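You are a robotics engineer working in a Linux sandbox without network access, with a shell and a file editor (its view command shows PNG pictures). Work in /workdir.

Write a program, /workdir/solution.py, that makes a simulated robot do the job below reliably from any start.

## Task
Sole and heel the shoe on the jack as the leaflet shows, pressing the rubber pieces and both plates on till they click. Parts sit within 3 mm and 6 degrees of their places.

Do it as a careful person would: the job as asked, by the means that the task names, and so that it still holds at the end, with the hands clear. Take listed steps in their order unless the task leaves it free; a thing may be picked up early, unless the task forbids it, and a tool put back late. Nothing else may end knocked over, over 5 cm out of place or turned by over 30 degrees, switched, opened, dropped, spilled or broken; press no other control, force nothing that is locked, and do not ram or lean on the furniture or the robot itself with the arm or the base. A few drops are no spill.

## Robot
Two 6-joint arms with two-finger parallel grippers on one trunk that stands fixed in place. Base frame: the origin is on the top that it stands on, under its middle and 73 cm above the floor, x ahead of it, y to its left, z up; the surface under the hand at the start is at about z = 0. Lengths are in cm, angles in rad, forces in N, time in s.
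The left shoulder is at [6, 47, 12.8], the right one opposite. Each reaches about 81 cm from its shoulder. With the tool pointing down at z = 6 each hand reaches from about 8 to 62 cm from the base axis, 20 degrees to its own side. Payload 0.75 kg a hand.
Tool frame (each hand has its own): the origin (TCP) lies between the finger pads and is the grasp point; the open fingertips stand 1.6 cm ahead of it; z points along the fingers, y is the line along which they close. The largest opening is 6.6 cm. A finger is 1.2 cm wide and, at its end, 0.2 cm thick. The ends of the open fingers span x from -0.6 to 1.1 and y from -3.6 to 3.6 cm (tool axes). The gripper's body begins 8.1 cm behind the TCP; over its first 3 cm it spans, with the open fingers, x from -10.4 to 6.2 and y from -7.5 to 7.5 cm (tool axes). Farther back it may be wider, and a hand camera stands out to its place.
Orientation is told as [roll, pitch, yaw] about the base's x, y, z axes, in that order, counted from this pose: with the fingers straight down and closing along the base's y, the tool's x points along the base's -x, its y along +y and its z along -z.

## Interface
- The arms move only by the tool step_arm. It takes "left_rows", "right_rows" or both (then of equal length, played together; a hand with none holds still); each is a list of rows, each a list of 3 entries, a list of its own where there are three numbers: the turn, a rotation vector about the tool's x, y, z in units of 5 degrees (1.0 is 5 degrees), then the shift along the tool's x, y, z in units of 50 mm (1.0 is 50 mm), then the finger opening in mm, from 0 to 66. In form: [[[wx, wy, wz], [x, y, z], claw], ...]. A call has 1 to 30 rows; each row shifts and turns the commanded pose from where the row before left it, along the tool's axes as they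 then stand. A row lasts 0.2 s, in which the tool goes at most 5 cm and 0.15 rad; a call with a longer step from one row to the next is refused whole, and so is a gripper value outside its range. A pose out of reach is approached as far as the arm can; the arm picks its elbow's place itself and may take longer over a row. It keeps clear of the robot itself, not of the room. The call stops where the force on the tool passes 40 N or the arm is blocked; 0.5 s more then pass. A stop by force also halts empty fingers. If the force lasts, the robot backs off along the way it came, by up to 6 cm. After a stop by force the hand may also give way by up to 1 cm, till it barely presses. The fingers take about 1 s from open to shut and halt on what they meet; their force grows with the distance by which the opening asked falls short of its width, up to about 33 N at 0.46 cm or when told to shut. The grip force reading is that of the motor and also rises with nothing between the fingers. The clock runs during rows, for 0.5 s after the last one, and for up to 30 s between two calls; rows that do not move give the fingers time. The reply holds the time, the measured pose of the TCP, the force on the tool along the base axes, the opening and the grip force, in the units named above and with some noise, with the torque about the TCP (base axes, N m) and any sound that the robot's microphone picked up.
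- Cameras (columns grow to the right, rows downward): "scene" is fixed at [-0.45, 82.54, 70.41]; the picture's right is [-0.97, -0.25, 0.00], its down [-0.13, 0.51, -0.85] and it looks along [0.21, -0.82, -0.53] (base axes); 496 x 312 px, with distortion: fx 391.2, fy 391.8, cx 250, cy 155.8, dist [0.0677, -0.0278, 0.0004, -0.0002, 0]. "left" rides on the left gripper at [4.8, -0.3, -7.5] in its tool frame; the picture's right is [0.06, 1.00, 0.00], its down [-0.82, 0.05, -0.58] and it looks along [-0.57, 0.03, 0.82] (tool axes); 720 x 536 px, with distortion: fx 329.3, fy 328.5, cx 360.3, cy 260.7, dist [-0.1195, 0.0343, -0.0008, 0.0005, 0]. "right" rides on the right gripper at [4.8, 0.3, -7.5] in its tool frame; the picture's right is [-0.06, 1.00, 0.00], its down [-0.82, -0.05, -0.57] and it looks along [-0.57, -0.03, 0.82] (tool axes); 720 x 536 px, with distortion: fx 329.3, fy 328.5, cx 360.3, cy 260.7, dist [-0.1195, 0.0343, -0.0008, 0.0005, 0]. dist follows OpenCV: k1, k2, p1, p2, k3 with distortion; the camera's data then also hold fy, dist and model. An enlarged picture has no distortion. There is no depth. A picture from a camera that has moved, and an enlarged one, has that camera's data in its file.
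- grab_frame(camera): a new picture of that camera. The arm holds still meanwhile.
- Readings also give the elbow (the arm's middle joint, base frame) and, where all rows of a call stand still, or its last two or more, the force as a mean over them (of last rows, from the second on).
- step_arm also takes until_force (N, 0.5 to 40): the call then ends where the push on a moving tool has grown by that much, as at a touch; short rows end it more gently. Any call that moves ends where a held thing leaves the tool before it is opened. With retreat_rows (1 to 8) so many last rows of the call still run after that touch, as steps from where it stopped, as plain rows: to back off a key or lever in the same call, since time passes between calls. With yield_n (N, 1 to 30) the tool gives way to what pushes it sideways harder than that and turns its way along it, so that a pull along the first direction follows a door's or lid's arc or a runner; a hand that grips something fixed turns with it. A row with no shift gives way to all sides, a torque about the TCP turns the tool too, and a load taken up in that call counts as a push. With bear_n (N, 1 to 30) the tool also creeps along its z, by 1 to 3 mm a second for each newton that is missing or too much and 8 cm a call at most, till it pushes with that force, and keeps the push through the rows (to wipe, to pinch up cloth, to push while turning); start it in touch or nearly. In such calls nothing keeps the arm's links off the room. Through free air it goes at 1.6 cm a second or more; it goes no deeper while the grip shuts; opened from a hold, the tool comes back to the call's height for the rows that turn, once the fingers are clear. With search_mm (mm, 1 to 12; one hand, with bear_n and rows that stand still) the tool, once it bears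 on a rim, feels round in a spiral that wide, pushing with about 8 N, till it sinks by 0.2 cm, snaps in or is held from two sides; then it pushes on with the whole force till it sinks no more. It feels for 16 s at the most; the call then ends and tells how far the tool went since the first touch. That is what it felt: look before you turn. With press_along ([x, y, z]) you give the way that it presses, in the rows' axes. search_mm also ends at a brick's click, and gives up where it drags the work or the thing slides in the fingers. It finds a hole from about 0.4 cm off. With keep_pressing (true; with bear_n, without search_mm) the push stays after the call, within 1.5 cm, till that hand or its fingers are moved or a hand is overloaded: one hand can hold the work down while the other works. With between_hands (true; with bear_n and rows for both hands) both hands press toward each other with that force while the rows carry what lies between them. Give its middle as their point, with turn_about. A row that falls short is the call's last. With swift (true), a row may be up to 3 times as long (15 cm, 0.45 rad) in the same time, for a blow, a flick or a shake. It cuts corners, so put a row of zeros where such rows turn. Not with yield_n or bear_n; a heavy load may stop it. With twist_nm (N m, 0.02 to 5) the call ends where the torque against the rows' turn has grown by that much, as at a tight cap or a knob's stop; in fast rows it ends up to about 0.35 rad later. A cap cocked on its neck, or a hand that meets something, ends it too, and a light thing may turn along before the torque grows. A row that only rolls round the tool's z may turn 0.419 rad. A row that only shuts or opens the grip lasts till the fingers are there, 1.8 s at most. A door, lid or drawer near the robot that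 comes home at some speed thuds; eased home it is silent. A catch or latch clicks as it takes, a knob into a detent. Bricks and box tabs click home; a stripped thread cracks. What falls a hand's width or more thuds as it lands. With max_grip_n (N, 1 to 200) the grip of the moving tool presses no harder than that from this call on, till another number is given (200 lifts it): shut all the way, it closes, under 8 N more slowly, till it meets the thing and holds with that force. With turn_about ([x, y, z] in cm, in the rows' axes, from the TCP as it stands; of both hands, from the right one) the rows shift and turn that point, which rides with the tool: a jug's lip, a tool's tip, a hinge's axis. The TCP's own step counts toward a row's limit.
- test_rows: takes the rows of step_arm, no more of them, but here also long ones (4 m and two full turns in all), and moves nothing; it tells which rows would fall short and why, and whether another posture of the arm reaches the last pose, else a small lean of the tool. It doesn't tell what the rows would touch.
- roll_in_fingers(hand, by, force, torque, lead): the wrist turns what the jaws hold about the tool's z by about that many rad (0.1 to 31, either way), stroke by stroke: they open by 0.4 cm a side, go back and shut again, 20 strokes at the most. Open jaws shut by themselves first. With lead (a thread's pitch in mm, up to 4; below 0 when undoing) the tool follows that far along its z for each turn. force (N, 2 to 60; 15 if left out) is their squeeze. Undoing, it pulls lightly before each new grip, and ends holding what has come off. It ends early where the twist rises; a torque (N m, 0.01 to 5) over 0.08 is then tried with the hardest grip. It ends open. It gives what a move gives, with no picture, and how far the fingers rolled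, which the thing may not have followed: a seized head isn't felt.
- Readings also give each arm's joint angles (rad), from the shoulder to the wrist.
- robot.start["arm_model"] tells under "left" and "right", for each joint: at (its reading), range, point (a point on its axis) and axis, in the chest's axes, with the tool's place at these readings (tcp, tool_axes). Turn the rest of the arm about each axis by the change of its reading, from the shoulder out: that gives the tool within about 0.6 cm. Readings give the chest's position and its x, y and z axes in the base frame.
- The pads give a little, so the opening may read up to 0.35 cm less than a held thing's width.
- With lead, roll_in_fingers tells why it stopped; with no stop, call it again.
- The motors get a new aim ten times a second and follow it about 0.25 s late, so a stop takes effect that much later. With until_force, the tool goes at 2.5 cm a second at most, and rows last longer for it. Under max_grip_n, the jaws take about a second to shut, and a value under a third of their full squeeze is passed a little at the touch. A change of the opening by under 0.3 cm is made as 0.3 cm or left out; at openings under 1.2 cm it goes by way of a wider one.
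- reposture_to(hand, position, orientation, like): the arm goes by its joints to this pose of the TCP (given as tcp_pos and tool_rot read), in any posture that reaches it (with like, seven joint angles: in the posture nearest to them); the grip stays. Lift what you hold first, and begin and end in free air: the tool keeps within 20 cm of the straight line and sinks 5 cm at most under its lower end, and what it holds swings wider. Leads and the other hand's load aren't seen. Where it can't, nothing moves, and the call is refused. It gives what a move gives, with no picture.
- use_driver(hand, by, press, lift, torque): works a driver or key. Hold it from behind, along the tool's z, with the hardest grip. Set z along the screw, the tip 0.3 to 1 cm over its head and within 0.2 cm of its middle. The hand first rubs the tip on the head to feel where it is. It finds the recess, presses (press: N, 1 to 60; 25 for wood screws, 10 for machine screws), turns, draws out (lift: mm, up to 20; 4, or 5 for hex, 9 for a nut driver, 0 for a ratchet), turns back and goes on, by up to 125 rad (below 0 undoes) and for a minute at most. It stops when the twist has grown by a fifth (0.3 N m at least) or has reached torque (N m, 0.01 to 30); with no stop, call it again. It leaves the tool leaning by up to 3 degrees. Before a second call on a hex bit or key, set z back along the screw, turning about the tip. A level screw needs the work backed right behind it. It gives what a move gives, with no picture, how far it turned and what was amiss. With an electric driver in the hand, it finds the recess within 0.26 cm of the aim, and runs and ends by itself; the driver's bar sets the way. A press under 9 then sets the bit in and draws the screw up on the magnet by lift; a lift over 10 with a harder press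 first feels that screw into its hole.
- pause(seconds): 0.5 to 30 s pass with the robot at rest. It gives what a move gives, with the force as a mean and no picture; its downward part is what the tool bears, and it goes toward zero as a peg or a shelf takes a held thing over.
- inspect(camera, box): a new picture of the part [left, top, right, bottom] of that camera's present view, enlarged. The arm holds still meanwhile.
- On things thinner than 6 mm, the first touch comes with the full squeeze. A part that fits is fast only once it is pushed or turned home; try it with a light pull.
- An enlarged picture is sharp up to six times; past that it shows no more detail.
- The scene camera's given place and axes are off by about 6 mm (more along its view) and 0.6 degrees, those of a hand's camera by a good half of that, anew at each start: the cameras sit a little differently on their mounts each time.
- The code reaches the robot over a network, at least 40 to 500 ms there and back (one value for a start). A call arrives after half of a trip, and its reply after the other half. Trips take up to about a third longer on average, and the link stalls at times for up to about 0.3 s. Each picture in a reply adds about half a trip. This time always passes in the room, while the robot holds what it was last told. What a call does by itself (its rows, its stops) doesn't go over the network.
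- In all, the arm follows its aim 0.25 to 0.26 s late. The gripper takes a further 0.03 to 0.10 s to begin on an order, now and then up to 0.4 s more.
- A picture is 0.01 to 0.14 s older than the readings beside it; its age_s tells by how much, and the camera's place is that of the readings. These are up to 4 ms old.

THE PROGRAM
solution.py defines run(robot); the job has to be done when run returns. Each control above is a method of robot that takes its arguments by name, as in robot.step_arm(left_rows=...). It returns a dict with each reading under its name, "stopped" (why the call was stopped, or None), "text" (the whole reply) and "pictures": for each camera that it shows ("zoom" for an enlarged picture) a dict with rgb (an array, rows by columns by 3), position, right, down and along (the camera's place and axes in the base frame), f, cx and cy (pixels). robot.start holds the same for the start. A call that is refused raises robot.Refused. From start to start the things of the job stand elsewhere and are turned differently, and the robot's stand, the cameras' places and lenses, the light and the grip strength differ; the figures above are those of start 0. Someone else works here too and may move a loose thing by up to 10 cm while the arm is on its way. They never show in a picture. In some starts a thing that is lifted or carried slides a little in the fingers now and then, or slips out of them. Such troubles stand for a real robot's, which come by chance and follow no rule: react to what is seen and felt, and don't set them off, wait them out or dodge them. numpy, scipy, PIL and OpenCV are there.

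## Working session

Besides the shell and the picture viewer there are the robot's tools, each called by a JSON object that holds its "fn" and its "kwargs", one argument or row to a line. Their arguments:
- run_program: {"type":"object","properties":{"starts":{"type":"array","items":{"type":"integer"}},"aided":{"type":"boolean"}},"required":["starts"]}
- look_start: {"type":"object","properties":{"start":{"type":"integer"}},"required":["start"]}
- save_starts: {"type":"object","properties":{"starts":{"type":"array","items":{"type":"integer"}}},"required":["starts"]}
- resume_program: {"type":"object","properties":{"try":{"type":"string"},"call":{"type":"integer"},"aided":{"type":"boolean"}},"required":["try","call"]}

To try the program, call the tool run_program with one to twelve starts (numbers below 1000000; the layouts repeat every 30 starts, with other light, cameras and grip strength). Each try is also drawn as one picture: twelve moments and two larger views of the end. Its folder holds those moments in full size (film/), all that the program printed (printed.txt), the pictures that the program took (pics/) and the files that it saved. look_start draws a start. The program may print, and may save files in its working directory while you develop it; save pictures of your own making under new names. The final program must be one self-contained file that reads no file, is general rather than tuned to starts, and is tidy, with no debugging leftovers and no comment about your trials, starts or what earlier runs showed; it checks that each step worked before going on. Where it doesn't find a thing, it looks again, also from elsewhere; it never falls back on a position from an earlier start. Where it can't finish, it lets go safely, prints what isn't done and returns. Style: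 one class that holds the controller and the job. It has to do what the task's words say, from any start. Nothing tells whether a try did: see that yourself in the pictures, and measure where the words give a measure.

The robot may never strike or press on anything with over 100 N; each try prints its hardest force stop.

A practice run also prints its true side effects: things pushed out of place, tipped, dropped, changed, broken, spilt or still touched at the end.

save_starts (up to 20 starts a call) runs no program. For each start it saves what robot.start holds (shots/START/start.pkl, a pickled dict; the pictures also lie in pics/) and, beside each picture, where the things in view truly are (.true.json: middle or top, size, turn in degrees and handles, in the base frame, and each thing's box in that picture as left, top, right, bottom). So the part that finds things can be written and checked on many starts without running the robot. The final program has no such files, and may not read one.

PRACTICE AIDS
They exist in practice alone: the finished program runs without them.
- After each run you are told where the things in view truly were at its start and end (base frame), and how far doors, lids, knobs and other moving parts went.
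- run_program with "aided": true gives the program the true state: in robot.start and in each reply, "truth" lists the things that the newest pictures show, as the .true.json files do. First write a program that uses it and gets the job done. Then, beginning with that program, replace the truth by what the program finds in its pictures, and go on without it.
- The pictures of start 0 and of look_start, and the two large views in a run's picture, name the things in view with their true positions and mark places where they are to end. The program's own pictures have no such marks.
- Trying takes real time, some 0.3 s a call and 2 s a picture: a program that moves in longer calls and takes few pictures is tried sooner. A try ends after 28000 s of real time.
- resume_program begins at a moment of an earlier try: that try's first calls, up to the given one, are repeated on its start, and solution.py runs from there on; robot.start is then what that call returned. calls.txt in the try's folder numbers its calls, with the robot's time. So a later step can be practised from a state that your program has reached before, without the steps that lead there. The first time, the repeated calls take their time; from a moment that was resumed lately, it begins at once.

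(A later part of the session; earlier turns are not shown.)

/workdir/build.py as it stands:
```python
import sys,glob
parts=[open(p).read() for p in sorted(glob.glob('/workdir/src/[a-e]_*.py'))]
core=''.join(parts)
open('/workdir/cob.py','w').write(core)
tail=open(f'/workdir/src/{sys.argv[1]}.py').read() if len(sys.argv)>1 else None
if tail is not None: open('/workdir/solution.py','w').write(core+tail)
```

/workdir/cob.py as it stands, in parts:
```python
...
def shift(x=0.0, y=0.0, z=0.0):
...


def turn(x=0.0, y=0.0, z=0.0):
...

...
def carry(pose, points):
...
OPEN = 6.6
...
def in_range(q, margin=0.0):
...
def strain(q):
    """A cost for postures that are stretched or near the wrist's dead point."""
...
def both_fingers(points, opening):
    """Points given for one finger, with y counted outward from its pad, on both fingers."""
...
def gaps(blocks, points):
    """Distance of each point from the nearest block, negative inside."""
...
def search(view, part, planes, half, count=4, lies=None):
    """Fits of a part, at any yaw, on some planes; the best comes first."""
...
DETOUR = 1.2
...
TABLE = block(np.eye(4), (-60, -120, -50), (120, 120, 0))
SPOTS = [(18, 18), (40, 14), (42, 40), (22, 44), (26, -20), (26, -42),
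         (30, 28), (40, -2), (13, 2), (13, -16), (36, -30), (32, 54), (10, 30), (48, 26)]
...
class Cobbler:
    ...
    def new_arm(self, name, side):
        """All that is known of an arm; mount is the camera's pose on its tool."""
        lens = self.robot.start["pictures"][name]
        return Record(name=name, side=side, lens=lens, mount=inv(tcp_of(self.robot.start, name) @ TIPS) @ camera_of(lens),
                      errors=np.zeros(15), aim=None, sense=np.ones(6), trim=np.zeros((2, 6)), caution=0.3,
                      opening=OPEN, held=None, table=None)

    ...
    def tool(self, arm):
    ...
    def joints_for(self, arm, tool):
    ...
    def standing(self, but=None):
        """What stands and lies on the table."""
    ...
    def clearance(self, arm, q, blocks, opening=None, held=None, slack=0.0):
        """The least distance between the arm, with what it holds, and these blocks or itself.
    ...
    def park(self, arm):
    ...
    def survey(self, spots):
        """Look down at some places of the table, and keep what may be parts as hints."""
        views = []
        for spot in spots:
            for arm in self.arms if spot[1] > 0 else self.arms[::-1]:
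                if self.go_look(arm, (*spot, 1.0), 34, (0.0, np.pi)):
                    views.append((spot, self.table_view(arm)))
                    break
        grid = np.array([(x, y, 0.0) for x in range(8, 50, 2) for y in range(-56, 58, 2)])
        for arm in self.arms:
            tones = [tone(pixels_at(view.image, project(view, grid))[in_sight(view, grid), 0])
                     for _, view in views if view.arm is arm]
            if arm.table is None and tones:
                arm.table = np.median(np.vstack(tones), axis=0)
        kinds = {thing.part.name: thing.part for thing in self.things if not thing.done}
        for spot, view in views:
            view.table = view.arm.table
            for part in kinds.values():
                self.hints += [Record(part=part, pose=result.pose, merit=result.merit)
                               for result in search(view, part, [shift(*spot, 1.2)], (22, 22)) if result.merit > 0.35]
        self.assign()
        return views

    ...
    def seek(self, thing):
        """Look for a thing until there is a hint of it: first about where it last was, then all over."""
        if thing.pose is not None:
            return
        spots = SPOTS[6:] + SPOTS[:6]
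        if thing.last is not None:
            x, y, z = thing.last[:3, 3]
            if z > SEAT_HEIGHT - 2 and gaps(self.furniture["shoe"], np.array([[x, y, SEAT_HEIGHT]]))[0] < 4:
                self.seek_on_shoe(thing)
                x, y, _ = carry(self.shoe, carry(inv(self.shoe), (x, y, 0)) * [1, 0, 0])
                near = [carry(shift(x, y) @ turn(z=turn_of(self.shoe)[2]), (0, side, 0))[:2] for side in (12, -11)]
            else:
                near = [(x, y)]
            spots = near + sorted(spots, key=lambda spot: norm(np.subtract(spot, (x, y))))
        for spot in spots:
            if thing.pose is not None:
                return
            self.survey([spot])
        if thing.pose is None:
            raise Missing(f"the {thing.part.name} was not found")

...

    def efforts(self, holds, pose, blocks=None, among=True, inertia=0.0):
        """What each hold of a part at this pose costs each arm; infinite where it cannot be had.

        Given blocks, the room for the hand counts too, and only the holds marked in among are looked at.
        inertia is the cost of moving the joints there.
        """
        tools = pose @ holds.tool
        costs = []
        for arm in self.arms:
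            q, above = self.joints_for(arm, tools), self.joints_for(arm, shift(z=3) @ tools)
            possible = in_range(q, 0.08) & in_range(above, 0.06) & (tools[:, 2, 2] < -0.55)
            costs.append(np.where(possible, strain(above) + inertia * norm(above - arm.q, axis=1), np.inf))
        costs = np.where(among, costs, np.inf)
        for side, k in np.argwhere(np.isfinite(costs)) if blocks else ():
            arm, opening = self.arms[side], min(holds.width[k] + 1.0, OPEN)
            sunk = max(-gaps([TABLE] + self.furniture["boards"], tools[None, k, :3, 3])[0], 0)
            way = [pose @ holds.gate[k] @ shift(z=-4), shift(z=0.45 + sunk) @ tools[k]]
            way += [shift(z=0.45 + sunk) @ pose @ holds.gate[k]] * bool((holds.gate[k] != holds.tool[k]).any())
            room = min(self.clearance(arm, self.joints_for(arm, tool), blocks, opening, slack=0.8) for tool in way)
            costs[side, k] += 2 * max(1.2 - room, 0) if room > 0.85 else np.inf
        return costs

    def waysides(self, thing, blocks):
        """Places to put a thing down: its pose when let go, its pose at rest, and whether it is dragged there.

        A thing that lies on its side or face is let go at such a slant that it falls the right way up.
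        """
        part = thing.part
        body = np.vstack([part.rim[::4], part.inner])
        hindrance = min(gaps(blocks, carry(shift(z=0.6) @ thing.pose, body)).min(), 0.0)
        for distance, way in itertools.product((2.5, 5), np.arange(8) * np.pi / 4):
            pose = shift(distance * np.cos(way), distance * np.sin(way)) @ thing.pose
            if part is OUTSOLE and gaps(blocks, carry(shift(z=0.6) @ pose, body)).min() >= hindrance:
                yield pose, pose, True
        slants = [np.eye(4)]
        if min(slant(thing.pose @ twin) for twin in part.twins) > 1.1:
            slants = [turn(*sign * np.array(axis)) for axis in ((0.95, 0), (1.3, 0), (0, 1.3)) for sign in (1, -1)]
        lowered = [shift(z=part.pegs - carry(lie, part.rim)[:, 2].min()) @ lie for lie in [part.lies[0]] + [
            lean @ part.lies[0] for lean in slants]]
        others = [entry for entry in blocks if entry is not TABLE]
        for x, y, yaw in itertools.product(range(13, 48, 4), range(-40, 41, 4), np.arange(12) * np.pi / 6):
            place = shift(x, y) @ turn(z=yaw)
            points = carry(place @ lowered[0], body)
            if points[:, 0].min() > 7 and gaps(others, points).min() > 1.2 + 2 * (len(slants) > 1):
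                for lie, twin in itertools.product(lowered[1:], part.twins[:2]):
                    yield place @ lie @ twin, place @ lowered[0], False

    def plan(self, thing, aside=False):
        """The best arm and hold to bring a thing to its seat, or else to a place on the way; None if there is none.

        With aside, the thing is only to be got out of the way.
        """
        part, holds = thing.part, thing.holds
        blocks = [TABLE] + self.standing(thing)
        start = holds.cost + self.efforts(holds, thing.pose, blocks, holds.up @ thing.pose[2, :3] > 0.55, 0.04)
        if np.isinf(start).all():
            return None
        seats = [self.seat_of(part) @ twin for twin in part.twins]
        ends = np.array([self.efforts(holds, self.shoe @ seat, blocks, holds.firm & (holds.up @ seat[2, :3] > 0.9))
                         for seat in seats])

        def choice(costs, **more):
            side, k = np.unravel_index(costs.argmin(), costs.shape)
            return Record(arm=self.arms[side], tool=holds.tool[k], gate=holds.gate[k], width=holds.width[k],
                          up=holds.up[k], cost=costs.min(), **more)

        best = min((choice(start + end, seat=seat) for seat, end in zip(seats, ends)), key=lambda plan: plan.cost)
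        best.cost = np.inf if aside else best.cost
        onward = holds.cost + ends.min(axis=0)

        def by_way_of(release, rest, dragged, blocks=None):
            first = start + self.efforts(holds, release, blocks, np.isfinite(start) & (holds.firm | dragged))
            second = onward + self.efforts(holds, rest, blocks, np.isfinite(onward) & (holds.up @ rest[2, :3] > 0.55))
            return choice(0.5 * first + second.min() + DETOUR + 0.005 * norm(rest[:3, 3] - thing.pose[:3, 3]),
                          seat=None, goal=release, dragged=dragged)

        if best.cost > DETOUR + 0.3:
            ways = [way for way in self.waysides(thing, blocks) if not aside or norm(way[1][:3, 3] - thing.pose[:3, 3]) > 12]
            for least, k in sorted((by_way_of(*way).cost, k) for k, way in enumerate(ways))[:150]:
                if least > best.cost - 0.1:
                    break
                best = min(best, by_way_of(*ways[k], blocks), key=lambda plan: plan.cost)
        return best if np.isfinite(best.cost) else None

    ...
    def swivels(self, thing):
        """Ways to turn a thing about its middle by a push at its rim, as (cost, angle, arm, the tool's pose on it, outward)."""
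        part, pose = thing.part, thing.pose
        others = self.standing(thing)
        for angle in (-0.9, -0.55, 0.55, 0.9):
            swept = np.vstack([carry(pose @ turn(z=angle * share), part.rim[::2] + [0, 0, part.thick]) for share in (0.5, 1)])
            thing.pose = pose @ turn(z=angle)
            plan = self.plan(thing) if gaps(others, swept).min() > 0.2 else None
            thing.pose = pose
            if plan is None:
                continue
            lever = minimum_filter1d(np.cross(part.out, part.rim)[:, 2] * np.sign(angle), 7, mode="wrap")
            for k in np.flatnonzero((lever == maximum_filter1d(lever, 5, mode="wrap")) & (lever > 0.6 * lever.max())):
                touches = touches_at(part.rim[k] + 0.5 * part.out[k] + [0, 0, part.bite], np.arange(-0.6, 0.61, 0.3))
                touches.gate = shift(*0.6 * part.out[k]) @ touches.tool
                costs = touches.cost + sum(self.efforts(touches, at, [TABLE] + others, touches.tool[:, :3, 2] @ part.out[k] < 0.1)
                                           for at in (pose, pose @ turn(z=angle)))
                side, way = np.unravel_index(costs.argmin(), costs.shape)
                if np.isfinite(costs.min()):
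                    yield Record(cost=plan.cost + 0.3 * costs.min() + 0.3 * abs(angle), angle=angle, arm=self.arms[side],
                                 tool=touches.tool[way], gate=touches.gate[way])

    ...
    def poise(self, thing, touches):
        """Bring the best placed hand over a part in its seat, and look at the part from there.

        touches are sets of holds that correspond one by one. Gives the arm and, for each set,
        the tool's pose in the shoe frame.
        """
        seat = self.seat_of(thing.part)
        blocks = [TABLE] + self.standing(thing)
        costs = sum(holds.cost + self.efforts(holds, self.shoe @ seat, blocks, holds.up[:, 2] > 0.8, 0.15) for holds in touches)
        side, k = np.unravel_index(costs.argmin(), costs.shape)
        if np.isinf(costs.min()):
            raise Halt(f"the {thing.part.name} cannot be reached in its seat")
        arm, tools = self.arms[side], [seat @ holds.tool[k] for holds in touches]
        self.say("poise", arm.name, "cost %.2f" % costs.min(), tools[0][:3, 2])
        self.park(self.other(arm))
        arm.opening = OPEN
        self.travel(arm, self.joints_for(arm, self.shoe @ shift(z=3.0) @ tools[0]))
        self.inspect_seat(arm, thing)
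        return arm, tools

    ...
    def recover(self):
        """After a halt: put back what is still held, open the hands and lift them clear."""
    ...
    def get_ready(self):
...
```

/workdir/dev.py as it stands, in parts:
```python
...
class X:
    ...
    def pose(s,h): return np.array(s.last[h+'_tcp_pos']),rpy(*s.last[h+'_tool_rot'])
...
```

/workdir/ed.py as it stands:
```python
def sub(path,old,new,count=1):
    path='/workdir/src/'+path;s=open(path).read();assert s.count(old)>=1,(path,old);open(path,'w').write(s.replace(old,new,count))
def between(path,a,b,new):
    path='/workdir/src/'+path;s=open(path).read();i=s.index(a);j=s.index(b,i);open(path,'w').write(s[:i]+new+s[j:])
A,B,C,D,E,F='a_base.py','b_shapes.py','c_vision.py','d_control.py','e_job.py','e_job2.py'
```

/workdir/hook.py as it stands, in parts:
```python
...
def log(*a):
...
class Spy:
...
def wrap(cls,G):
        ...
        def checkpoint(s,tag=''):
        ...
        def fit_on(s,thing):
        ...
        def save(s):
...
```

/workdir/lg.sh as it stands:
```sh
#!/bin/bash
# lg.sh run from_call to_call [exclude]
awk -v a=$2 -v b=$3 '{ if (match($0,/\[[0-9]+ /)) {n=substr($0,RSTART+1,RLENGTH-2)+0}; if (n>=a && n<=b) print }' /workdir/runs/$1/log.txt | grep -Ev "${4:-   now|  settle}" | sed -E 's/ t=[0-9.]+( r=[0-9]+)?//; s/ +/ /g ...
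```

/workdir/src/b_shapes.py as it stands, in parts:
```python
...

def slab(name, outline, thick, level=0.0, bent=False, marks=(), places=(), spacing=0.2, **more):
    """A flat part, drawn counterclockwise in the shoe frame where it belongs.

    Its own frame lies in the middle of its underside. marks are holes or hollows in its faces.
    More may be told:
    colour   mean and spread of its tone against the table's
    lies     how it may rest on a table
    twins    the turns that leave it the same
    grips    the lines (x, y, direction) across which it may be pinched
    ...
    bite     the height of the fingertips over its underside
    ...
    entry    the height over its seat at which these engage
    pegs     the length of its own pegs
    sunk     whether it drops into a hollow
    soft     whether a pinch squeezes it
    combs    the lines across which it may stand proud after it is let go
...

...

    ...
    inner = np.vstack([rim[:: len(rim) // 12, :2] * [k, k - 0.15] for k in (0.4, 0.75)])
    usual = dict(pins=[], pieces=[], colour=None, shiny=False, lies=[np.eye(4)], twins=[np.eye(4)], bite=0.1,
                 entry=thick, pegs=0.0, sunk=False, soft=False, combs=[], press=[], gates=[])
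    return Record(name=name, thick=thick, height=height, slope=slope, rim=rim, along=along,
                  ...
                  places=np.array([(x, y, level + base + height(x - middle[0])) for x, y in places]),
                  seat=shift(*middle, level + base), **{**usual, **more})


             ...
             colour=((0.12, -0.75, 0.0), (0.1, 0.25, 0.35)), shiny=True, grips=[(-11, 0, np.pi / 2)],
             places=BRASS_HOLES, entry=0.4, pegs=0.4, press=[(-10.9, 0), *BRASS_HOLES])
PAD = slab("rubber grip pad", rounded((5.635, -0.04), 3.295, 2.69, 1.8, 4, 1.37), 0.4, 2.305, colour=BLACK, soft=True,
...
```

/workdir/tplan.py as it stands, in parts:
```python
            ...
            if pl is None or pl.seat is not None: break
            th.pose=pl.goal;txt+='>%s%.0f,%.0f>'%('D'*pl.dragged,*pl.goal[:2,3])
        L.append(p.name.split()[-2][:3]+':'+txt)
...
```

View /workdir/v/a.png

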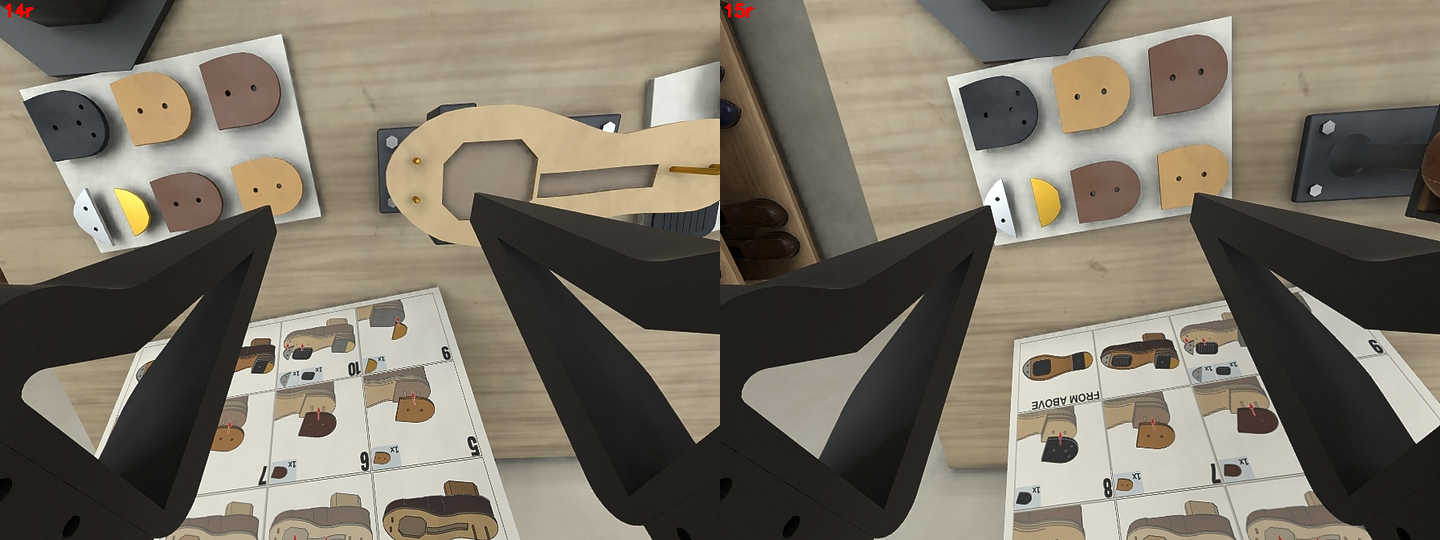

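```bash
cd /workdir && python - <<'EOF'
from ed import *
between(F,"    def efforts(self","    def waysides(self",'''    def efforts(self, holds, pose, among, costs=0.0, blocks=None, inertia=0.0, every=False):
        """What each hold of a part at this pose costs each arm on top of some costs; infinite where it cannot be had.

        Only the holds marked in among are looked at. Given blocks, the room for the hand counts too:
        for every hold, or just until the cheapest is known. inertia is the cost of moving the joints there.
        """
        tools = pose @ holds.tool
        costs = np.where(among & (tools[:, 2, 2] < -0.55), costs, np.full((2, 1), np.inf))
        for arm, row in zip(self.arms, costs):
            left = np.isfinite(row)
            if left.any():
                q, above = (self.joints_for(arm, shift(z=height) @ tools[left]) for height in (0, 3))
                possible = in_range(q, 0.08) & in_range(above, 0.06)
                row[left] += np.where(possible, strain(above) + inertia * norm(above - arm.q, axis=1), np.inf)
        least = np.inf
        for side, k in sorted(np.argwhere(np.isfinite(costs)), key=lambda at: costs[tuple(at)]) if blocks else ():
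            if costs[side, k] > least and not every:
                break
            arm, opening = self.arms[side], min(holds.width[k] + 1.0, OPEN)
            sunk = max(-gaps([TABLE] + self.furniture["boards"], carry(tools[k], both_fingers([(0, 0.1, 0)], opening))).min(), 0)
            way = [pose @ holds.gate[k] @ shift(z=-4), shift(z=0.45 + sunk) @ tools[k]]
            way += [shift(z=0.45 + sunk) @ pose @ holds.gate[k]] * bool((holds.gate[k] != holds.tool[k]).any())
            room = min(self.clearance(arm, self.joints_for(arm, tool), blocks, opening, slack=0.8) for tool in way)
            costs[side, k] += 2 * max(1.2 - room, 0) + sunk if room > 0.85 else np.inf
            least = min(least, costs[side, k])
        return costs

''')
sub(F,'''        lowered = [shift(z=part.pegs - carry(lie, part.rim)[:, 2].min()) @ lie for lie in [part.lies[0]] + [
            lean @ part.lies[0] for lean in slants]]
''','''        lowered = [shift(z=-carry(lie, np.vstack([part.rim, part.feet]))[:, 2].min()) @ lie
                   for lie in [part.topples @ part.lies[0]] + [lean @ part.lies[0] for lean in slants]]
''')
sub(F,"start = holds.cost + self.efforts(holds, thing.pose, blocks, holds.up @ thing.pose[2, :3] > 0.55, 0.04)",
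      "start = self.efforts(holds, thing.pose, holds.up @ thing.pose[2, :3] > 0.55, holds.cost, blocks, 0.04, True)")
sub(F,'''        ends = np.array([self.efforts(holds, self.shoe @ seat, blocks, holds.firm & (holds.up @ seat[2, :3] > 0.9))
                         for seat in seats])
''','''        ends = np.array([self.efforts(holds, self.shoe @ seat, holds.firm & (holds.up @ seat[2, :3] > 0.9),
                                      blocks=blocks, every=True) for seat in seats])
''')
between(F,"        def by_way_of(","        if best.cost > DETOUR",'''        tall = self.standing(thing)

        def by_way_of(release, rest, dragged, blocks=None):
            first = self.efforts(holds, release, holds.firm | dragged, start, blocks)
            second = self.efforts(holds, rest, holds.up @ rest[2, :3] > 0.55, onward, blocks).min()
            cramped = 0.1 * max(9 - gaps(tall, rest[None, :3, 3] + [0, 0, 12])[0], 0)
            return choice(0.5 * first + second + DETOUR + cramped + 0.005 * norm(rest[:3, 3] - thing.pose[:3, 3]),
                          seat=None, goal=release, dragged=dragged)

''')
sub(F,"        tall = self.standing(thing)\n\n","\n")
sub(F,"gaps(tall, rest","gaps(others, rest")
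sub(F,'''        blocks = [TABLE] + self.standing(thing)
        start =''','''        others = self.standing(thing)
        blocks = [TABLE] + others
        start =''')
sub(F,"onward = holds.cost + ends.min(axis=0)\n\n\n","onward = holds.cost + ends.min(axis=0)\n\n")
sub(F,'''                costs = touches.cost + sum(self.efforts(touches, at, [TABLE] + others, touches.tool[:, :3, 2] @ part.out[k] < 0.1)
                                           for at in (pose, pose @ turn(z=angle)))
''','''                outside, costs = touches.tool[:, :3, 2] @ part.out[k] < 0.1, touches.cost
                for share in (1, 0.5, 0):
                    costs = self.efforts(touches, pose @ turn(z=angle * share), outside, costs, [TABLE] + others, every=True)
''')
sub(F,"for angle in (-0.9, -0.55, 0.55, 0.9):","for angle in (-1.3, -0.9, -0.55, 0.55, 0.9, 1.3):")
sub(F,"plan.cost + 0.3 * costs.min() + 0.3 * abs(angle)","plan.cost + 0.2 * costs.min() + 0.3 * abs(angle)")
sub(F,"costs = sum(holds.cost + self.efforts(holds, self.shoe @ seat, blocks, holds.up[:, 2] > 0.8, 0.15) for holds in touches)",
"""costs = sum(self.efforts(holds, self.shoe @ seat, holds.up[:, 2] > 0.8, holds.cost, blocks, 0.15, True)
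                    for holds in touches)""")
sub(D,"caution=0.3","caution=-0.2")
sub(B,"    pegs     the length of its own pegs\n","    pegs     the length of its own pegs\n    topples  how it tips over on them\n")
sub(B,'''    usual = dict(pins=[], pieces=[], colour=None, shiny=False, lies=[np.eye(4)], twins=[np.eye(4)], bite=0.1,
                 entry=thick, pegs=0.0, sunk=False''','''    usual = dict(pins=[], pieces=[], colour=None, shiny=False, lies=[np.eye(4)], twins=[np.eye(4)], bite=0.1,
                 entry=thick, topples=np.eye(4), sunk=False''')
sub(B,"marks=(), places=(), spacing=0.2, **more)","marks=(), places=(), pegs=0.0, spacing=0.2, **more)")
sub(B,"                  seat=shift(*middle, level + base), ","                  pegs=pegs, feet=np.array([(*place - middle, -pegs) for place in places if pegs]).reshape(-1, 3),\n                  seat=shift(*middle, level + base), ")
sub(B,"entry=0.4, pegs=0.4, press","entry=0.4, pegs=0.4, topples=turn(y=0.35), press")
sub(E,"search(view, part, [shift(*spot, 1.2)], (22, 22)) if result.merit > 0.35]","search(view, part, [shift(*spot, 1.2)], (22, 33))\n                               if result.merit > 0.35 and result.pose[0, 3] > 2]")
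sub(F,"        spots = SPOTS[6:] + SPOTS[:6]\n","        spots = [tuple(inv(frame)[:2, 3]) for frame, _ in self.furniture[\"boards\"]] + SPOTS[6:] + SPOTS[:6]\n")
EOF
sed -i 's/th.pose=pl.goal;txt/th.pose=pl.goal@(p.topples if not pl.dragged else np.eye(4));txt/' tplan.py
python build.py x_first && (python tplan.py 1 13 0 14 > t1.txt & python tplan.py 19 23 26 3 > t2.txt; wait; cat t1.txt t2.txt)
```

```text
1 [27.5  4. ] ste:l0(0.7) cor:l14(0.7) lea:l7(0.1) hee:r28(1.1) hee:r34(0.8) hee:r34(0.8) hee:r34(1.1) hee:r14(1.7)>13,-8>l7(0.1) hee:r0(1.6)>17,-12>l0(0.3) gri:l14(0.2) toe:r0(0.6) 25s
13 [22.5  9. ] ste:l0(0.6) cor:l0(0.6) lea:l0(0.1) hee:r41(1.3) hee:l28(0.4) hee:r41(1.1) hee:r7(1.5)>37,0>l7(0.1) hee:r14(1.6)>37,0>l7(0.1) hee:r0(1.5)>37,-4>l0(0.2) gri:l0(0.1) toe:r0(0.6) 17s
0 [27.5 -6. ] ste:l0(0.7) cor:l34(1.2) lea:l7(1.6)>D11,14>l7(0.2) hee:r14(0.2) hee:r14(0.2) hee:r14(0.2) hee:r14(0.3) hee:r34(2.2)>13,-28>r21(0.3) hee:r34(1.2) gri:l34(0.8) toe:r0(0.6) 17s
14 [27.5 -6. ] ste:l0(0.7) cor:l34(1.2) lea:l0(0.1) hee:r14(0.4) hee:r14(0.2) hee:r14(0.2) hee:SW0.9/r14(0.4) hee:SW0.6/r14(0.3) hee:r28(1.5) gri:l34(0.8) toe:r0(0.6) 27s
19 [27.5 -6. ] ste:l0(0.7) cor:l34(1.2) lea:l0(0.1) hee:r14(0.2) hee:r14(0.2) hee:r14(0.2) hee:r14(0.4) hee:SW0.9/r14(0.3) hee:r28(1.5) gri:l34(0.8) toe:r0(0.6) 24s
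23 [27.5 -6. ] ste:l0(0.6) cor:l34(1.3) lea:l0(0.1) hee:r14(0.3) hee:r14(0.2) hee:r14(0.2) hee:SW0.9/r14(0.2) hee:r21(0.5) hee:r28(1.5) gri:l34(0.8) toe:r0(0.6) 26s
26 [22.5 -1. ] ste:l0(0.9) cor:l21(0.8) lea:l14(0.4) hee:r21(0.3) hee:r21(0.3) hee:r21(0.3) hee:r21(0.5) hee:r21(1.9)>37,4>l0(0.1) hee:r14(1.6)>37,-4>l7(0.4) gri:l21(0.3) toe:r0(0.6) 16s
3 [27.5  4. ] ste:l0(0.7) cor:l14(0.7) lea:l0(0.1) hee:l34(0.7) hee:r34(0.8) hee:r34(0.9) hee:r14(1.6)>13,12>l0(0.1) hee:r0(1.8)>13,-8>l7(0.2) hee:r14(1.7)>13,12>l0(0.3) gri:l14(0.2) toe:r0(0.6) 36s
```

```bash
cd /workdir && cat > src/x_first.py <<'EOF'


import sys; sys.path.insert(0,'/workdir')
import hook,traceback
def run(robot):
    c=hook.wrap(Cobbler,globals())(robot);c.upto=11;bad=[]
    try:
        if not c.resumed: c.get_ready()
        else: c.upto=11;exec(c.extra)
        for k,t in enumerate(c.things[:c.upto]):
            if t.done or (3<=k<=8 and any(3<=b<=8 for b in bad)) or 2 in bad: continue
            try: c.fit_on(t)
            except Exception: hook.log(traceback.format_exc());bad.append(k);c.halts=0;c.recover()
        c.checkpoint('end')
        c.recover();[c.park(a) for a in c.arms]
        print('finished' if not bad else ('failed',bad))
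    except Exception: hook.log(traceback.format_exc());print('crashed',bad)
    finally: c.save()
EOF
python build.py x_first
```

```text
(no output)
```

{"fn": "run_program", "kwargs": {
  "starts": [14,3]
}}

```text
start 14: the program ran to its end; ended at 964 s after 566 calls; force stops 0; side effects: none; picture: runs/032_start14/film.png
truly, at the start (base frame, cm): steel shank middle [46.5, 28.9, 0.3], turned -98.0 degrees; cork filler middle [32.4, 24.2, 2.0], turned -79.0 degrees; leather outsole middle [14.5, 24.3, 2.3], turned -42.0 degrees; brown heel lift middle [18.9, -31.4, 2.1], turned -84.0 degrees; tan heel lift middle [28.2, -30.4, 2.1], turned -84.0 degrees; brown heel lift middle [29.2, -39.5, 2.1], turned -84.0 degrees; tan heel lift middle [19.9, -40.5, 2.1], turned -84.0 degrees; rubber heel piece middle [20.9, -49.7, 2.1], turned -84.0 degrees; brass heel plate middle [30.0, -46.0, 1.8], turned -84.0 degrees; steel toe plate middle [30.7, -51.7, 2.0], turned -84.0 degrees; rubber grip pad middle [34.1, 15.1, 1.8], turned -79.0 degrees; lasted shoe middle [27.5, -6.0, 10.3], turned -90.0 degrees; leaflet middle [54.8, -30.5, 13.3], turned -81.0 degrees; heel parts board middle [24.6, -40.2, 0.9], turned -84.0 degrees; sole parts board middle [26.3, 24.5, 1.8], turned -79.0 degrees
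truly, at the end (base frame, cm): steel shank middle [27.8, -4.2, 13.9], turned -90.0 degrees; cork filler middle [27.3, -12.0, 14.8], turned -90.0 degrees; leather outsole middle [27.4, -6.0, 14.4], turned -90.0 degrees; brown heel lift middle [27.5, 2.9, 15.0], turned -90.0 degrees; tan heel lift middle [27.5, 2.9, 15.5], turned -90.0 degrees; brown heel lift middle [27.4, 2.9, 14.0], turned -90.0 degrees; tan heel lift middle [27.5, 2.9, 14.5], turned -90.0 degrees; rubber heel piece middle [18.9, -49.9, 1.9], turned -20.0 degrees; brass heel plate middle [30.0, -46.0, 1.8], turned -84.0 degrees; steel toe plate middle [39.8, -11.7, 0.2], turned -32.0 degrees; rubber grip pad middle [34.6, 15.7, 1.8], turned -75.0 degrees; heel parts board middle [24.6, -40.2, 0.9], turned -84.0 degrees; leaflet middle [54.8, -30.5, 13.3], turned -81.0 degrees; sole parts board middle [26.2, 24.5, 1.8], turned -79.0 degrees
('failed', [7, 9, 10])

start 3: the program ran to its end; ended at 1113 s after 699 calls; force stops 0; side effects: none; picture: runs/032_start3/film.png
truly, at the start (base frame, cm): steel shank middle [41.3, 35.5, 0.7], turned 162.0 degrees; cork filler middle [36.5, 36.8, 2.8], turned 90.0 degrees; leather outsole middle [17.2, 27.4, 2.2], turned 35.0 degrees; brown heel lift middle [19.0, -17.2, 2.1], turned -91.0 degrees; tan heel lift middle [28.4, -17.4, 2.1], turned -91.0 degrees; brown heel lift middle [28.1, -26.6, 2.1], turned -91.0 degrees; tan heel lift middle [18.7, -26.4, 2.1], turned -91.0 degrees; rubber heel piece middle [18.5, -35.6, 2.1], turned -91.0 degrees; brass heel plate middle [27.9, -33.2, 1.8], turned -91.0 degrees; steel toe plate middle [27.9, -38.9, 2.0], turned -91.0 degrees; rubber grip pad middle [37.0, 23.3, 1.8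], turned -90.0 degrees; lasted shoe middle [27.5, 4.0, 10.3], turned -90.0 degrees; leaflet middle [52.7, -13.8, 13.3], turned -95.0 degrees; heel parts board middle [23.4, -26.7, 0.9], turned -91.0 degrees; sole parts board middle [31.0, 34.0, 1.8], turned -90.0 degrees
truly, at the end (base frame, cm): cork filler middle [27.4, -1.9, 14.8], turned 90.0 degrees; leather outsole middle [27.5, 4.0, 14.4], turned -90.0 degrees; brown heel lift middle [27.4, 12.8, 15.0], turned -90.0 degrees; tan heel lift middle [27.4, 12.9, 15.5], turned -90.0 degrees; brown heel lift middle [27.5, 12.9, 14.0], turned -91.0 degrees; tan heel lift middle [27.5, 12.8, 14.5], turned -90.0 degrees; rubber heel piece middle [27.5, 12.9, 16.1], turned -90.0 degrees; brass heel plate middle [27.5, 14.9, 16.3], turned -90.0 degrees; steel toe plate middle [27.2, -7.0, 15.7], turned -90.0 degrees; rubber grip pad middle [37.9, 23.2, 1.8], turned -89.0 degrees; sole parts board middle [31.0, 34.0, 1.8], turned -90.0 degrees; heel parts board middle [23.4, -26.7, 0.9], turned -91.0 degrees
('failed', [9])
```

```bash
cd /workdir; grep -E "CHECKPOINT|HALT|thread|heard|swivel" runs/032_start14/log.txt | grep -v "self\.\|raise\|File" | cut -c1-160; echo; grep -E "CHECKPOINT|HALT|thread|heard|swivel" runs/032_start3/log.txt | grep -v "self\.\|raise\|File"| cut -c1-160
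```

```text
[40 t=83 r=121] CHECKPOINT 40 steel shank
[88 t=166 r=214] CHECKPOINT 88 cork filler
[101 t=188 r=247] HALT the cork filler has slipped out
[151 t=285 r=379] CHECKPOINT 151 leather outsole
[173 t=324 r=441] thread (0, 0) miss 0.8 entry 3.08 [ 0.077 -0.011  2.431  0.076 -0.03   2.438]
[182 t=333 r=461] CHECKPOINT 182 brown heel lift
[202 t=366 r=510] thread (0, 0) miss 0.8 entry 2.58 [-0.018 -0.08   1.854 -0.018 -0.074  1.865]
[208 t=372 r=520] CHECKPOINT 208 tan heel lift
[210 t=377 r=543] swivel right 1.3 cost 0.66 [3.787 2.045 0.382] [-0.399 -0.399 -0.825]
[225 t=420 r=600] swivel right 0.9 cost 0.50 [4.06  2.317 0.1  ] [ 0.  0. -1.]
[240 t=461 r=648] swivel right 0.9 cost 0.41 [4.06  2.317 0.1  ] [ 0.  0. -1.]
[255 t=490 r=682] swivel right 0.55 cost 0.31 [4.06  2.317 0.1  ] [ 0.  0. -1.]
[287 t=540 r=748] thread (0, 0) miss 0.7 entry 2.08 [ 0.07  -0.053  1.829  0.07  -0.037  1.822]
[293 t=546 r=762] CHECKPOINT 293 brown heel lift
[313 t=575 r=804] thread (0, 0) miss 0.8 entry 1.58 [-0.007 -0.006  0.99  -0.007 -0.004  0.99 ]
[319 t=581 r=812] CHECKPOINT 319 tan heel lift
[339 t=610 r=851] thread (0, 0) miss 0.6 entry 1.08 [0.03  0.008 0.572 0.03  0.019 0.579]
[345 t=616 r=859] CHECKPOINT 345 rubber heel piece
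[347 t=621 r=876] swivel right 0.55 cost 0.43 [4.06  2.317 0.15 ] [ 0.  0. -1.]
[369 t=665 r=925] HALT the right hand met something
[376 t=671 r=938] swivel right 1.3 cost 0.75 [4.06  2.317 0.15 ] [ 0.  0. -1.]
[391 t=702 r=982] swivel right 0.55 cost 0.72 [4.06  2.317 0.15 ] [ 0.  0. -1.]
[415 t=744 r=1046] HALT the rubber heel piece cannot be made out in the fingers
[427 t=765 r=1082] HALT there is no hold on the rubber heel piece
[431 t=769 r=1087] HALT there is no hold on the rubber heel piece
[435 t=772 r=1091] HALT there is no hold on the rubber heel piece
[437 t=774 r=1094] CHECKPOINT 437 rubber grip pad
[448 t=792 r=1114] HALT the fingers missed the rubber grip pad
[461 t=807 r=1138] HALT the fingers missed the rubber grip pad
[476 t=830 r=1167] HALT the fingers missed the rubber grip pad
[490 t=848 r=1196] HALT the fingers missed the rubber grip pad
[504 t=868 r=1238] HALT the fingers missed the rubber grip pad
[508 t=873 r=1245] CHECKPOINT 508 steel toe plate
   [524 t=896.9] step_arm ['heard: thud', 'stopped in row 8 (right hand): the held thing left the tool; the commanded pose is now the measured one']
[524 t=897 r=1286] HALT the steel toe plate has slipped out
   [540 t=918.4] step_arm ['heard: thud', 'stopped in row 8 (right hand): the held thing left the tool; the commanded pose is now the measured one']
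[540 t=918 r=1320] HALT the steel toe plate has slipped out
[547 t=928 r=1340] HALT there is no hold on the steel toe plate
[553 t=937 r=1355] HALT there is no hold on the steel toe plate
[559 t=951 r=1371] HALT there is no hold on the steel toe plate
[563 t=959 r=1377] CHECKPOINT 563 end

[43 t=90 r=129] CHECKPOINT 43 steel shank
[54 t=135 r=185] HALT the cork filler has moved
[102 t=201 r=279] CHECKPOINT 102 cork filler
[146 t=263 r=366] CHECKPOINT 146 leather outsole
[163 t=290 r=410] thread (0, 0) miss 0.6 entry 3.08 [-0.008  0.006  2.417 -0.008  0.006  2.416]
[171 t=297 r=424] CHECKPOINT 171 brown heel lift
[196 t=336 r=489] thread (0, 0) miss 2.4 entry 2.58 [-0.044  0.073  1.415 -0.044  0.071  1.424]
[202 t=342 r=501] CHECKPOINT 202 tan heel lift
[228 t=383 r=564] thread (0, 0) miss 0.7 entry 2.08 [-0.016  0.028  1.643 -0.016  0.043  1.638]
[234 t=389 r=573] CHECKPOINT 234 brown heel lift
[256 t=430 r=622] thread (0, 0) miss 0.5 entry 1.58 [0.022 0.068 1.09  0.022 0.073 1.09 ]
[262 t=436 r=635] CHECKPOINT 262 tan heel lift
[286 t=474 r=688] thread (0, 0) miss 0.6 entry 1.08 [-0.078  0.119  1.028 -0.079  0.126  1.004]
[294 t=483 r=704] thread (0, 0) miss 0.7 entry 1.08 [-0.127  0.159  1.123 -0.127  0.162  1.082]
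[302 t=492 r=719] thread (0.16, 0) miss 0.9 entry 1.08 [0.106 0.057 0.967 0.106 0.058 0.937]
[309 t=499 r=735] thread (-0.16, 0) miss 0.8 entry 1.08 [-0.36  -0.006  1.125 -0.36  -0.004  1.084]
[322 t=513 r=763] thread (0, 0) miss 0.9 entry 1.08 [ 0.017 -0.054  0.043  0.017 -0.053  0.055]
[328 t=518 r=776] CHECKPOINT 328 rubber heel piece
[367 t=623 r=943] thread (0, 0) miss 0.9 entry 0.58 [-0.048  0.053  0.219 -0.048  0.054  0.216]
   [381 t=639.2] step_arm ['heard: snap']
[383 t=641 r=983] CHECKPOINT 383 brass heel plate
[411 t=715 r=1089] HALT the fingers missed the brass heel plate
[436 t=754 r=1134] HALT the fingers missed the brass heel plate
[449 t=768 r=1153] HALT the fingers missed the brass heel plate
[468 t=804 r=1199] HALT the fingers missed the brass heel plate
[505 t=872 r=1310] thread (0, 0) miss 0.6 entry 0.40 [-0.043 -0.001  0.45  -0.04  -0.     0.524]
[511 t=878 r=1333] thread (0, 0) miss 1.0 entry 0.40 [ 0.016 -0.05   0.455  0.018 -0.05   0.518]
[522 t=891 r=1360] thread (0.16, 0) miss 1.1 entry 0.40 [ 0.203 -0.071  0.511  0.21  -0.071  0.545]
[529 t=899 r=1377] thread (-0.16, 0) miss 0.5 entry 0.40 [-0.132  0.044  0.248 -0.127  0.044  0.246]
[538 t=908 r=1391] thread (0, 0) miss 0.9 entry 0.40 [-0.05   0.072  0.31  -0.044  0.072  0.292]
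[549 t=919 r=1409] thread (0, 0.16) miss 1.8 entry 0.40 [-0.045  0.246  0.189 -0.049  0.249  0.307]
[557 t=928 r=1423] thread (0, -0.16) miss 0.6 entry 0.40 [ 0.01  -0.129  0.113  0.017 -0.129  0.116]
   [568 t=939.8] step_arm ['heard: snap']
[570 t=942 r=1446] CHECKPOINT 570 rubber grip pad
[580 t=958 r=1472] HALT the fingers missed the rubber grip pad
[594 t=979 r=1507] HALT the fingers missed the rubber grip pad
[610 t=997 r=1538] HALT the fingers missed the rubber grip pad
[629 t=1020 r=1582] HALT the fingers missed the rubber grip pad
[646 t=1046 r=1622] HALT the fingers missed the rubber grip pad
[650 t=1051 r=1630] CHECKPOINT 650 steel toe plate
[671 t=1081 r=1685] thread (0, 0) miss 0.9 entry 0.42 [0.024 0.065 0.376 0.033 0.065 0.406]
[679 t=1088 r=1712] thread (0, 0) miss 0.7 entry 0.42 [-0.009 -0.028  0.172 -0.008 -0.028  0.169]
   [694 t=1105.0] step_arm ['heard: snap']
[696 t=1107 r=1773] CHECKPOINT 696 end
```

```bash
cd /workdir && ./lg.sh 032_start3 570 612 "settle|route"; echo; ./lg.sh 032_start14 437 462 "settle|route"; echo;  ./lg.sh 032_start3 383 500 "settle|route"
```

```text
[570] CHECKPOINT 570 rubber grip pad
[570] plan rubber grip pad left cost .20 tilt 14 [.131 . .219] w 5.38 
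[572] examine 138 rubber grip pad merit .81 sup .83 seen 1.00 [36.733 23.903 1.947] slant .6
[574] examine 139 rubber grip pad merit .77 sup .78 seen 1.00 [36.736 23.924 1.957] slant .7
[576] examine 140 rubber grip pad merit .69 sup .73 seen 1.00 [36.754 23.916 1.905] slant .4
[578] lower [ .002 .001 -.005 .133 -.098 .151] [-.2 .9 4. ]
[579] at part [ .005 .002 -.007 .022 .054 .053] [-6.7 5.4 1.6]
[580] gripped 3.9 5.38 [ . .004 .006 -.048 .029 -.018] [-3. 2.2 2.3]
[580] HALT the fingers missed the rubber grip pad
[584] plan rubber grip pad left cost .24 tilt 14 [ .131 -. .219] w 5.38 
[586] examine 141 rubber grip pad merit .87 sup .88 seen .90 [36.929 23.785 1.931] slant .6
[588] examine 142 rubber grip pad merit .79 sup .80 seen 1.00 [36.925 23.761 1.947] slant .8
[590] examine 143 rubber grip pad merit .76 sup .80 seen 1.00 [36.93 23.772 1.909] slant .2
[593] lower [ . -.005 .001 -.035 -.044 -.046] [ .5 -.3 5.2]
[593] at part [ . -.005 .001 -.035 -.044 -.046] [ .5 -.3 5.2]
[594] gripped 3.9 5.38 [ .001 .001 .002 .024 -.025 .1 ] [ 1.9 -1.1 6.2]
[594] HALT the fingers missed the rubber grip pad
[598] plan rubber grip pad left cost .30 tilt 14 [-.969 -. .219] w 5.38 
[600] examine 144 rubber grip pad merit .84 sup .86 seen .95 [37.116 23.863 1.947] slant .6
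[602] examine 145 rubber grip pad merit .78 sup .81 seen 1.00 [37.151 23.824 1.936] slant .8
[604] examine 146 rubber grip pad merit .77 sup .79 seen 1.00 [37.135 23.849 1.928] slant .1
[608] lower [-.003 .001 -.003 -.087 .109 -.129] [1.3 .5 5.7]
[609] lower [-.001 -.006 -.009 -.047 -.007 .113] [-2.1 .9 2.2]
[609] at part [-.001 -.006 -.009 -.047 -.007 .113] [-2.1 .9 2.2]
[610] gripped 3.86 5.38 [-.001 .002 -.001 -.025 -.024 .034] [ 2.5 -.7 6.6]
[610] HALT the fingers missed the rubber grip pad

[437] CHECKPOINT 437 rubber grip pad
[437] plan rubber grip pad left cost .79 tilt 34 [ .251 -. .382] w 5.38 
[440] examine 101 rubber grip pad merit .81 sup .87 seen .93 [34.162 15.23 1.68 ] slant .4
[442] examine 102 rubber grip pad merit .82 sup .84 seen .91 [34.183 15.237 1.635] slant .9
[444] examine 103 rubber grip pad merit .71 sup .80 seen 1.00 [34.159 15.249 1.663] slant .7
[446] lower [ .004 -.001 -.002 -.043 .128 -.147] [ 1.6 -.9 5.2]
[447] lower [-. -. -.003 -.087 .096 .016] [1.4 .2 4.1]
[447] at part [-. -. -.003 -.087 .096 .016] [1.4 .2 4.1]
[448] gripped 3.9 5.38 [-.004 .001 -. .017 -.065 .063] [.7 .5 3.1]
[448] HALT the fingers missed the rubber grip pad
[452] plan rubber grip pad left cost .82 tilt 34 [-.849 -. .382] w 5.38 
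[454] examine 104 rubber grip pad merit .83 sup .86 seen .95 [34.281 15.212 1.647] slant .5
[456] examine 105 rubber grip pad merit .77 sup .80 seen 1.00 [34.255 15.206 1.669] slant 1.0
[458] examine 106 rubber grip pad merit .72 sup .82 seen 1.00 [34.228 15.222 1.655] slant .7
[460] lower [-.002 -.006 -.002 .017 .013 .029] [ .4 -.5 3.2]
[460] at part [-.002 -.006 -.002 .017 .013 .029] [ .4 -.5 3.2]
[461] gripped 3.84 5.38 [ .004 .004 .001 -.065 .019 .007] [ .6 -.5 2.3]
[461] HALT the fingers missed the rubber grip pad

[383] CHECKPOINT 383 brass heel plate
[383] plan brass heel plate right cost 1.74 tilt 7 [. .152 .16 ] w 2.63 ('via', array([13. , 8. , .4]), False)
[386] examine 93 brass heel plate merit .93 sup .95 seen 1.00 [ 28.499 -32.65 1.814] slant .7
[388] examine 94 brass heel plate merit .90 sup .92 seen 1.00 [ 28.441 -32.67 1.854] slant .8
[390] examine 95 brass heel plate merit .88 sup .92 seen 1.00 [ 28.491 -32.624 1.789] slant .7
[392] lower [ . -. .002 .015 -. -.074] [1.4 .1 5.9]
[392] at part [ . -. .002 .015 -. -.074] [1.4 .1 5.9]
[393] gripped 2.57 2.629 [ .004 -.003 . .035 .015 .041] [ .3 -1. 4.7]
[396] lower [ .016 -.002 -.001 .17 .524 -.049] [ -2.5 -13. 11.2]
[399] plan brass heel plate left cost .40 tilt 0 [ . -. .1] w 2.63 
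[403] examine 96 brass heel plate merit .87 sup .89 seen 1.00 [12.831 7.458 .118] slant 21.3
[405] examine 97 brass heel plate merit .88 sup .89 seen 1.00 [12.775 7.388 .072] slant 23.5
[407] examine 98 brass heel plate merit .84 sup .85 seen 1.00 [12.877 7.352 .341] slant 18.8
[411] lower [ .001 -. -.008 -.163 -.067 -.4 ] [ 2.9 4.5 21.8]
[411] at part [ .001 -. -.008 -.163 -.067 -.4 ] [ 2.9 4.5 21.8]
[411] gripped 3.63 2.629 [-. . . -. -. .] [ 2.9 4.5 21.8]
[411] HALT the fingers missed the brass heel plate
[415] plan brass heel plate left cost .73 tilt 0 [ . -. .1] w 2.63 
[417] examine 99 brass heel plate merit .87 sup .87 seen 1.00 [12.835 7.355 .228] slant 16.5
[419] examine 100 brass heel plate merit .87 sup .88 seen 1.00 [12.836 7.305 .32 ] slant 19.6
[419] plan brass heel plate left cost .41 tilt 14 [-. -.266 .219] w 2.63 
[421] examine 101 brass heel plate merit .81 sup .85 seen 1.00 [12.965 7.56 .54 ] slant 19.0
[423] examine 102 brass heel plate merit .83 sup .89 seen 1.00 [12.977 7.426 .494] slant 20.3
[423] plan brass heel plate left cost .70 tilt 7 [-. -.152 .16 ] w 2.63 
[426] examine 103 brass heel plate merit .87 sup .87 seen 1.00 [12.866 7.354 .131] slant 15.6
[428] examine 104 brass heel plate merit .82 sup .82 seen 1.00 [12.855 7.3 .145] slant 19.7
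[430] examine 105 brass heel plate merit .81 sup .89 seen 1.00 [12.923 7.393 .377] slant 21.3
[435] lower [ .005 .002 -.001 -.062 .008 -.304] [-1.3 9.3 2.8]
[436] lower [ .005 .003 -.003 -.006 .075 -.314] [-2.3 13.1 7.8]
[436] at part [ .005 .003 -.003 -.006 .075 -.314] [-2.3 13.1 7.8]
[436] gripped 3.63 2.629 [-. -. -. -. -. .] [-2.3 13.1 7.8]
[436] HALT the fingers missed the brass heel plate
[440] plan brass heel plate left cost .82 tilt 7 [-. -.152 .16 ] w 2.63 
[442] examine 106 brass heel plate merit .87 sup .87 seen 1.00 [12.858 7.35 .125] slant 16.4
[444] examine 107 brass heel plate merit .84 sup .84 seen 1.00 [12.854 7.277 .099] slant 21.8
[446] examine 108 brass heel plate merit .73 sup .83 seen 1.00 [12.892 7.356 .408] slant 19.8
[448] lower [-.001 -.001 -.004 -.057 .115 -.328] [ 1.6 1.2 13.7]
[449] lower [-.001 -.001 -.004 -.056 .125 -.328] [ 1.7 3.4 20.4]
[449] at part [-.001 -.001 -.004 -.056 .125 -.328] [ 1.7 3.4 20.4]
[449] gripped 3.63 2.629 [ . . . . -. -.] [ 1.7 3.4 20.4]
[449] HALT the fingers missed the brass heel plate
[453] plan brass heel plate left cost 1.01 tilt 14 [-. -.266 .219] w 2.63 
[455] examine 109 brass heel plate merit .82 sup .86 seen 1.00 [12.956 7.588 .555] slant 19.9
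[457] examine 110 brass heel plate merit .80 sup .90 seen 1.00 [13.011 7.44 .445] slant 20.1
[457] plan brass heel plate left cost 1.05 tilt 7 [-. -.152 .16 ] w 2.63 
[460] examine 111 brass heel plate merit .87 sup .88 seen 1.00 [12.847 7.345 .146] slant 15.8
[462] examine 112 brass heel plate merit .81 sup .82 seen 1.00 [12.874 7.295 .153] slant 19.4
[464] examine 113 brass heel plate merit .72 sup .82 seen 1.00 [12.966 7.38 .39 ] slant 19.7
[467] lower [ .006 .006 .003 -.093 .189 -.337] [-2.2 9.7 5.2]
[468] lower [ .008 .003 -.004 -.092 .211 -.315] [ 3. 2.4 16.4]
[468] at part [ .008 .003 -.004 -.092 .211 -.315] [ 3. 2.4 16.4]
[468] gripped 3.55 2.629 [-. -. -. . -. .] [ 3. 2.4 16.4]
[468] HALT the fingers missed the brass heel plate
[472] plan brass heel plate left cost 1.23 tilt 7 [. .152 .16 ] w 2.63 
[474] examine 114 brass heel plate merit .82 sup .83 seen 1.00 [12.802 7.358 .327] slant 18.3
[476] examine 115 brass heel plate merit .87 sup .87 seen 1.00 [12.818 7.345 .366] slant 18.9
[476] plan brass heel plate left cost .50 tilt 14 [-. -.266 .219] w 2.63 
[478] examine 116 brass heel plate merit .82 sup .86 seen 1.00 [12.975 7.553 .528] slant 19.9
[480] examine 117 brass heel plate merit .83 sup .89 seen 1.00 [13.002 7.442 .486] slant 20.1
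[480] plan brass heel plate left cost 1.24 tilt 7 [. .152 .16 ] w 2.63 
[483] examine 118 brass heel plate merit .84 sup .84 seen 1.00 [12.809 7.378 .33 ] slant 18.5
[485] examine 119 brass heel plate merit .86 sup .86 seen 1.00 [12.774 7.319 .286] slant 19.3
[487] examine 120 brass heel plate merit .74 sup .85 seen 1.00 [13.053 7.429 .423] slant 19.9
[492] lower [ . .004 -.004 .002 .131 -.187] [-.3 11.2 4.2]
[493] lower [ .008 .003 -.003 -.038 .249 -.187] [ .5 -1.3 7.9]
[493] at part [ .008 .003 -.003 -.038 .249 -.187] [ .5 -1.3 7.9]
[494] gripped 2.54 2.629 [-.003 -.001 -.001 -.026 -.083 .049] [ .5 -1.5 6.5]
[497] hold 121 sup .78 seen .84 [-.005 .001 -.007 .038 .019 .006]
[497] shoe 121 sup .82 seen .96 [ .001 -.002 .001 -.002 -.019 .066]
[500] hold 122 sup .76 seen .85 [-.013 -.049 .015 .128 -.04 -.033]
[500] shoe 122 sup .86 seen .46 [-.002 .002 -.002 .018 .041 .033]
```

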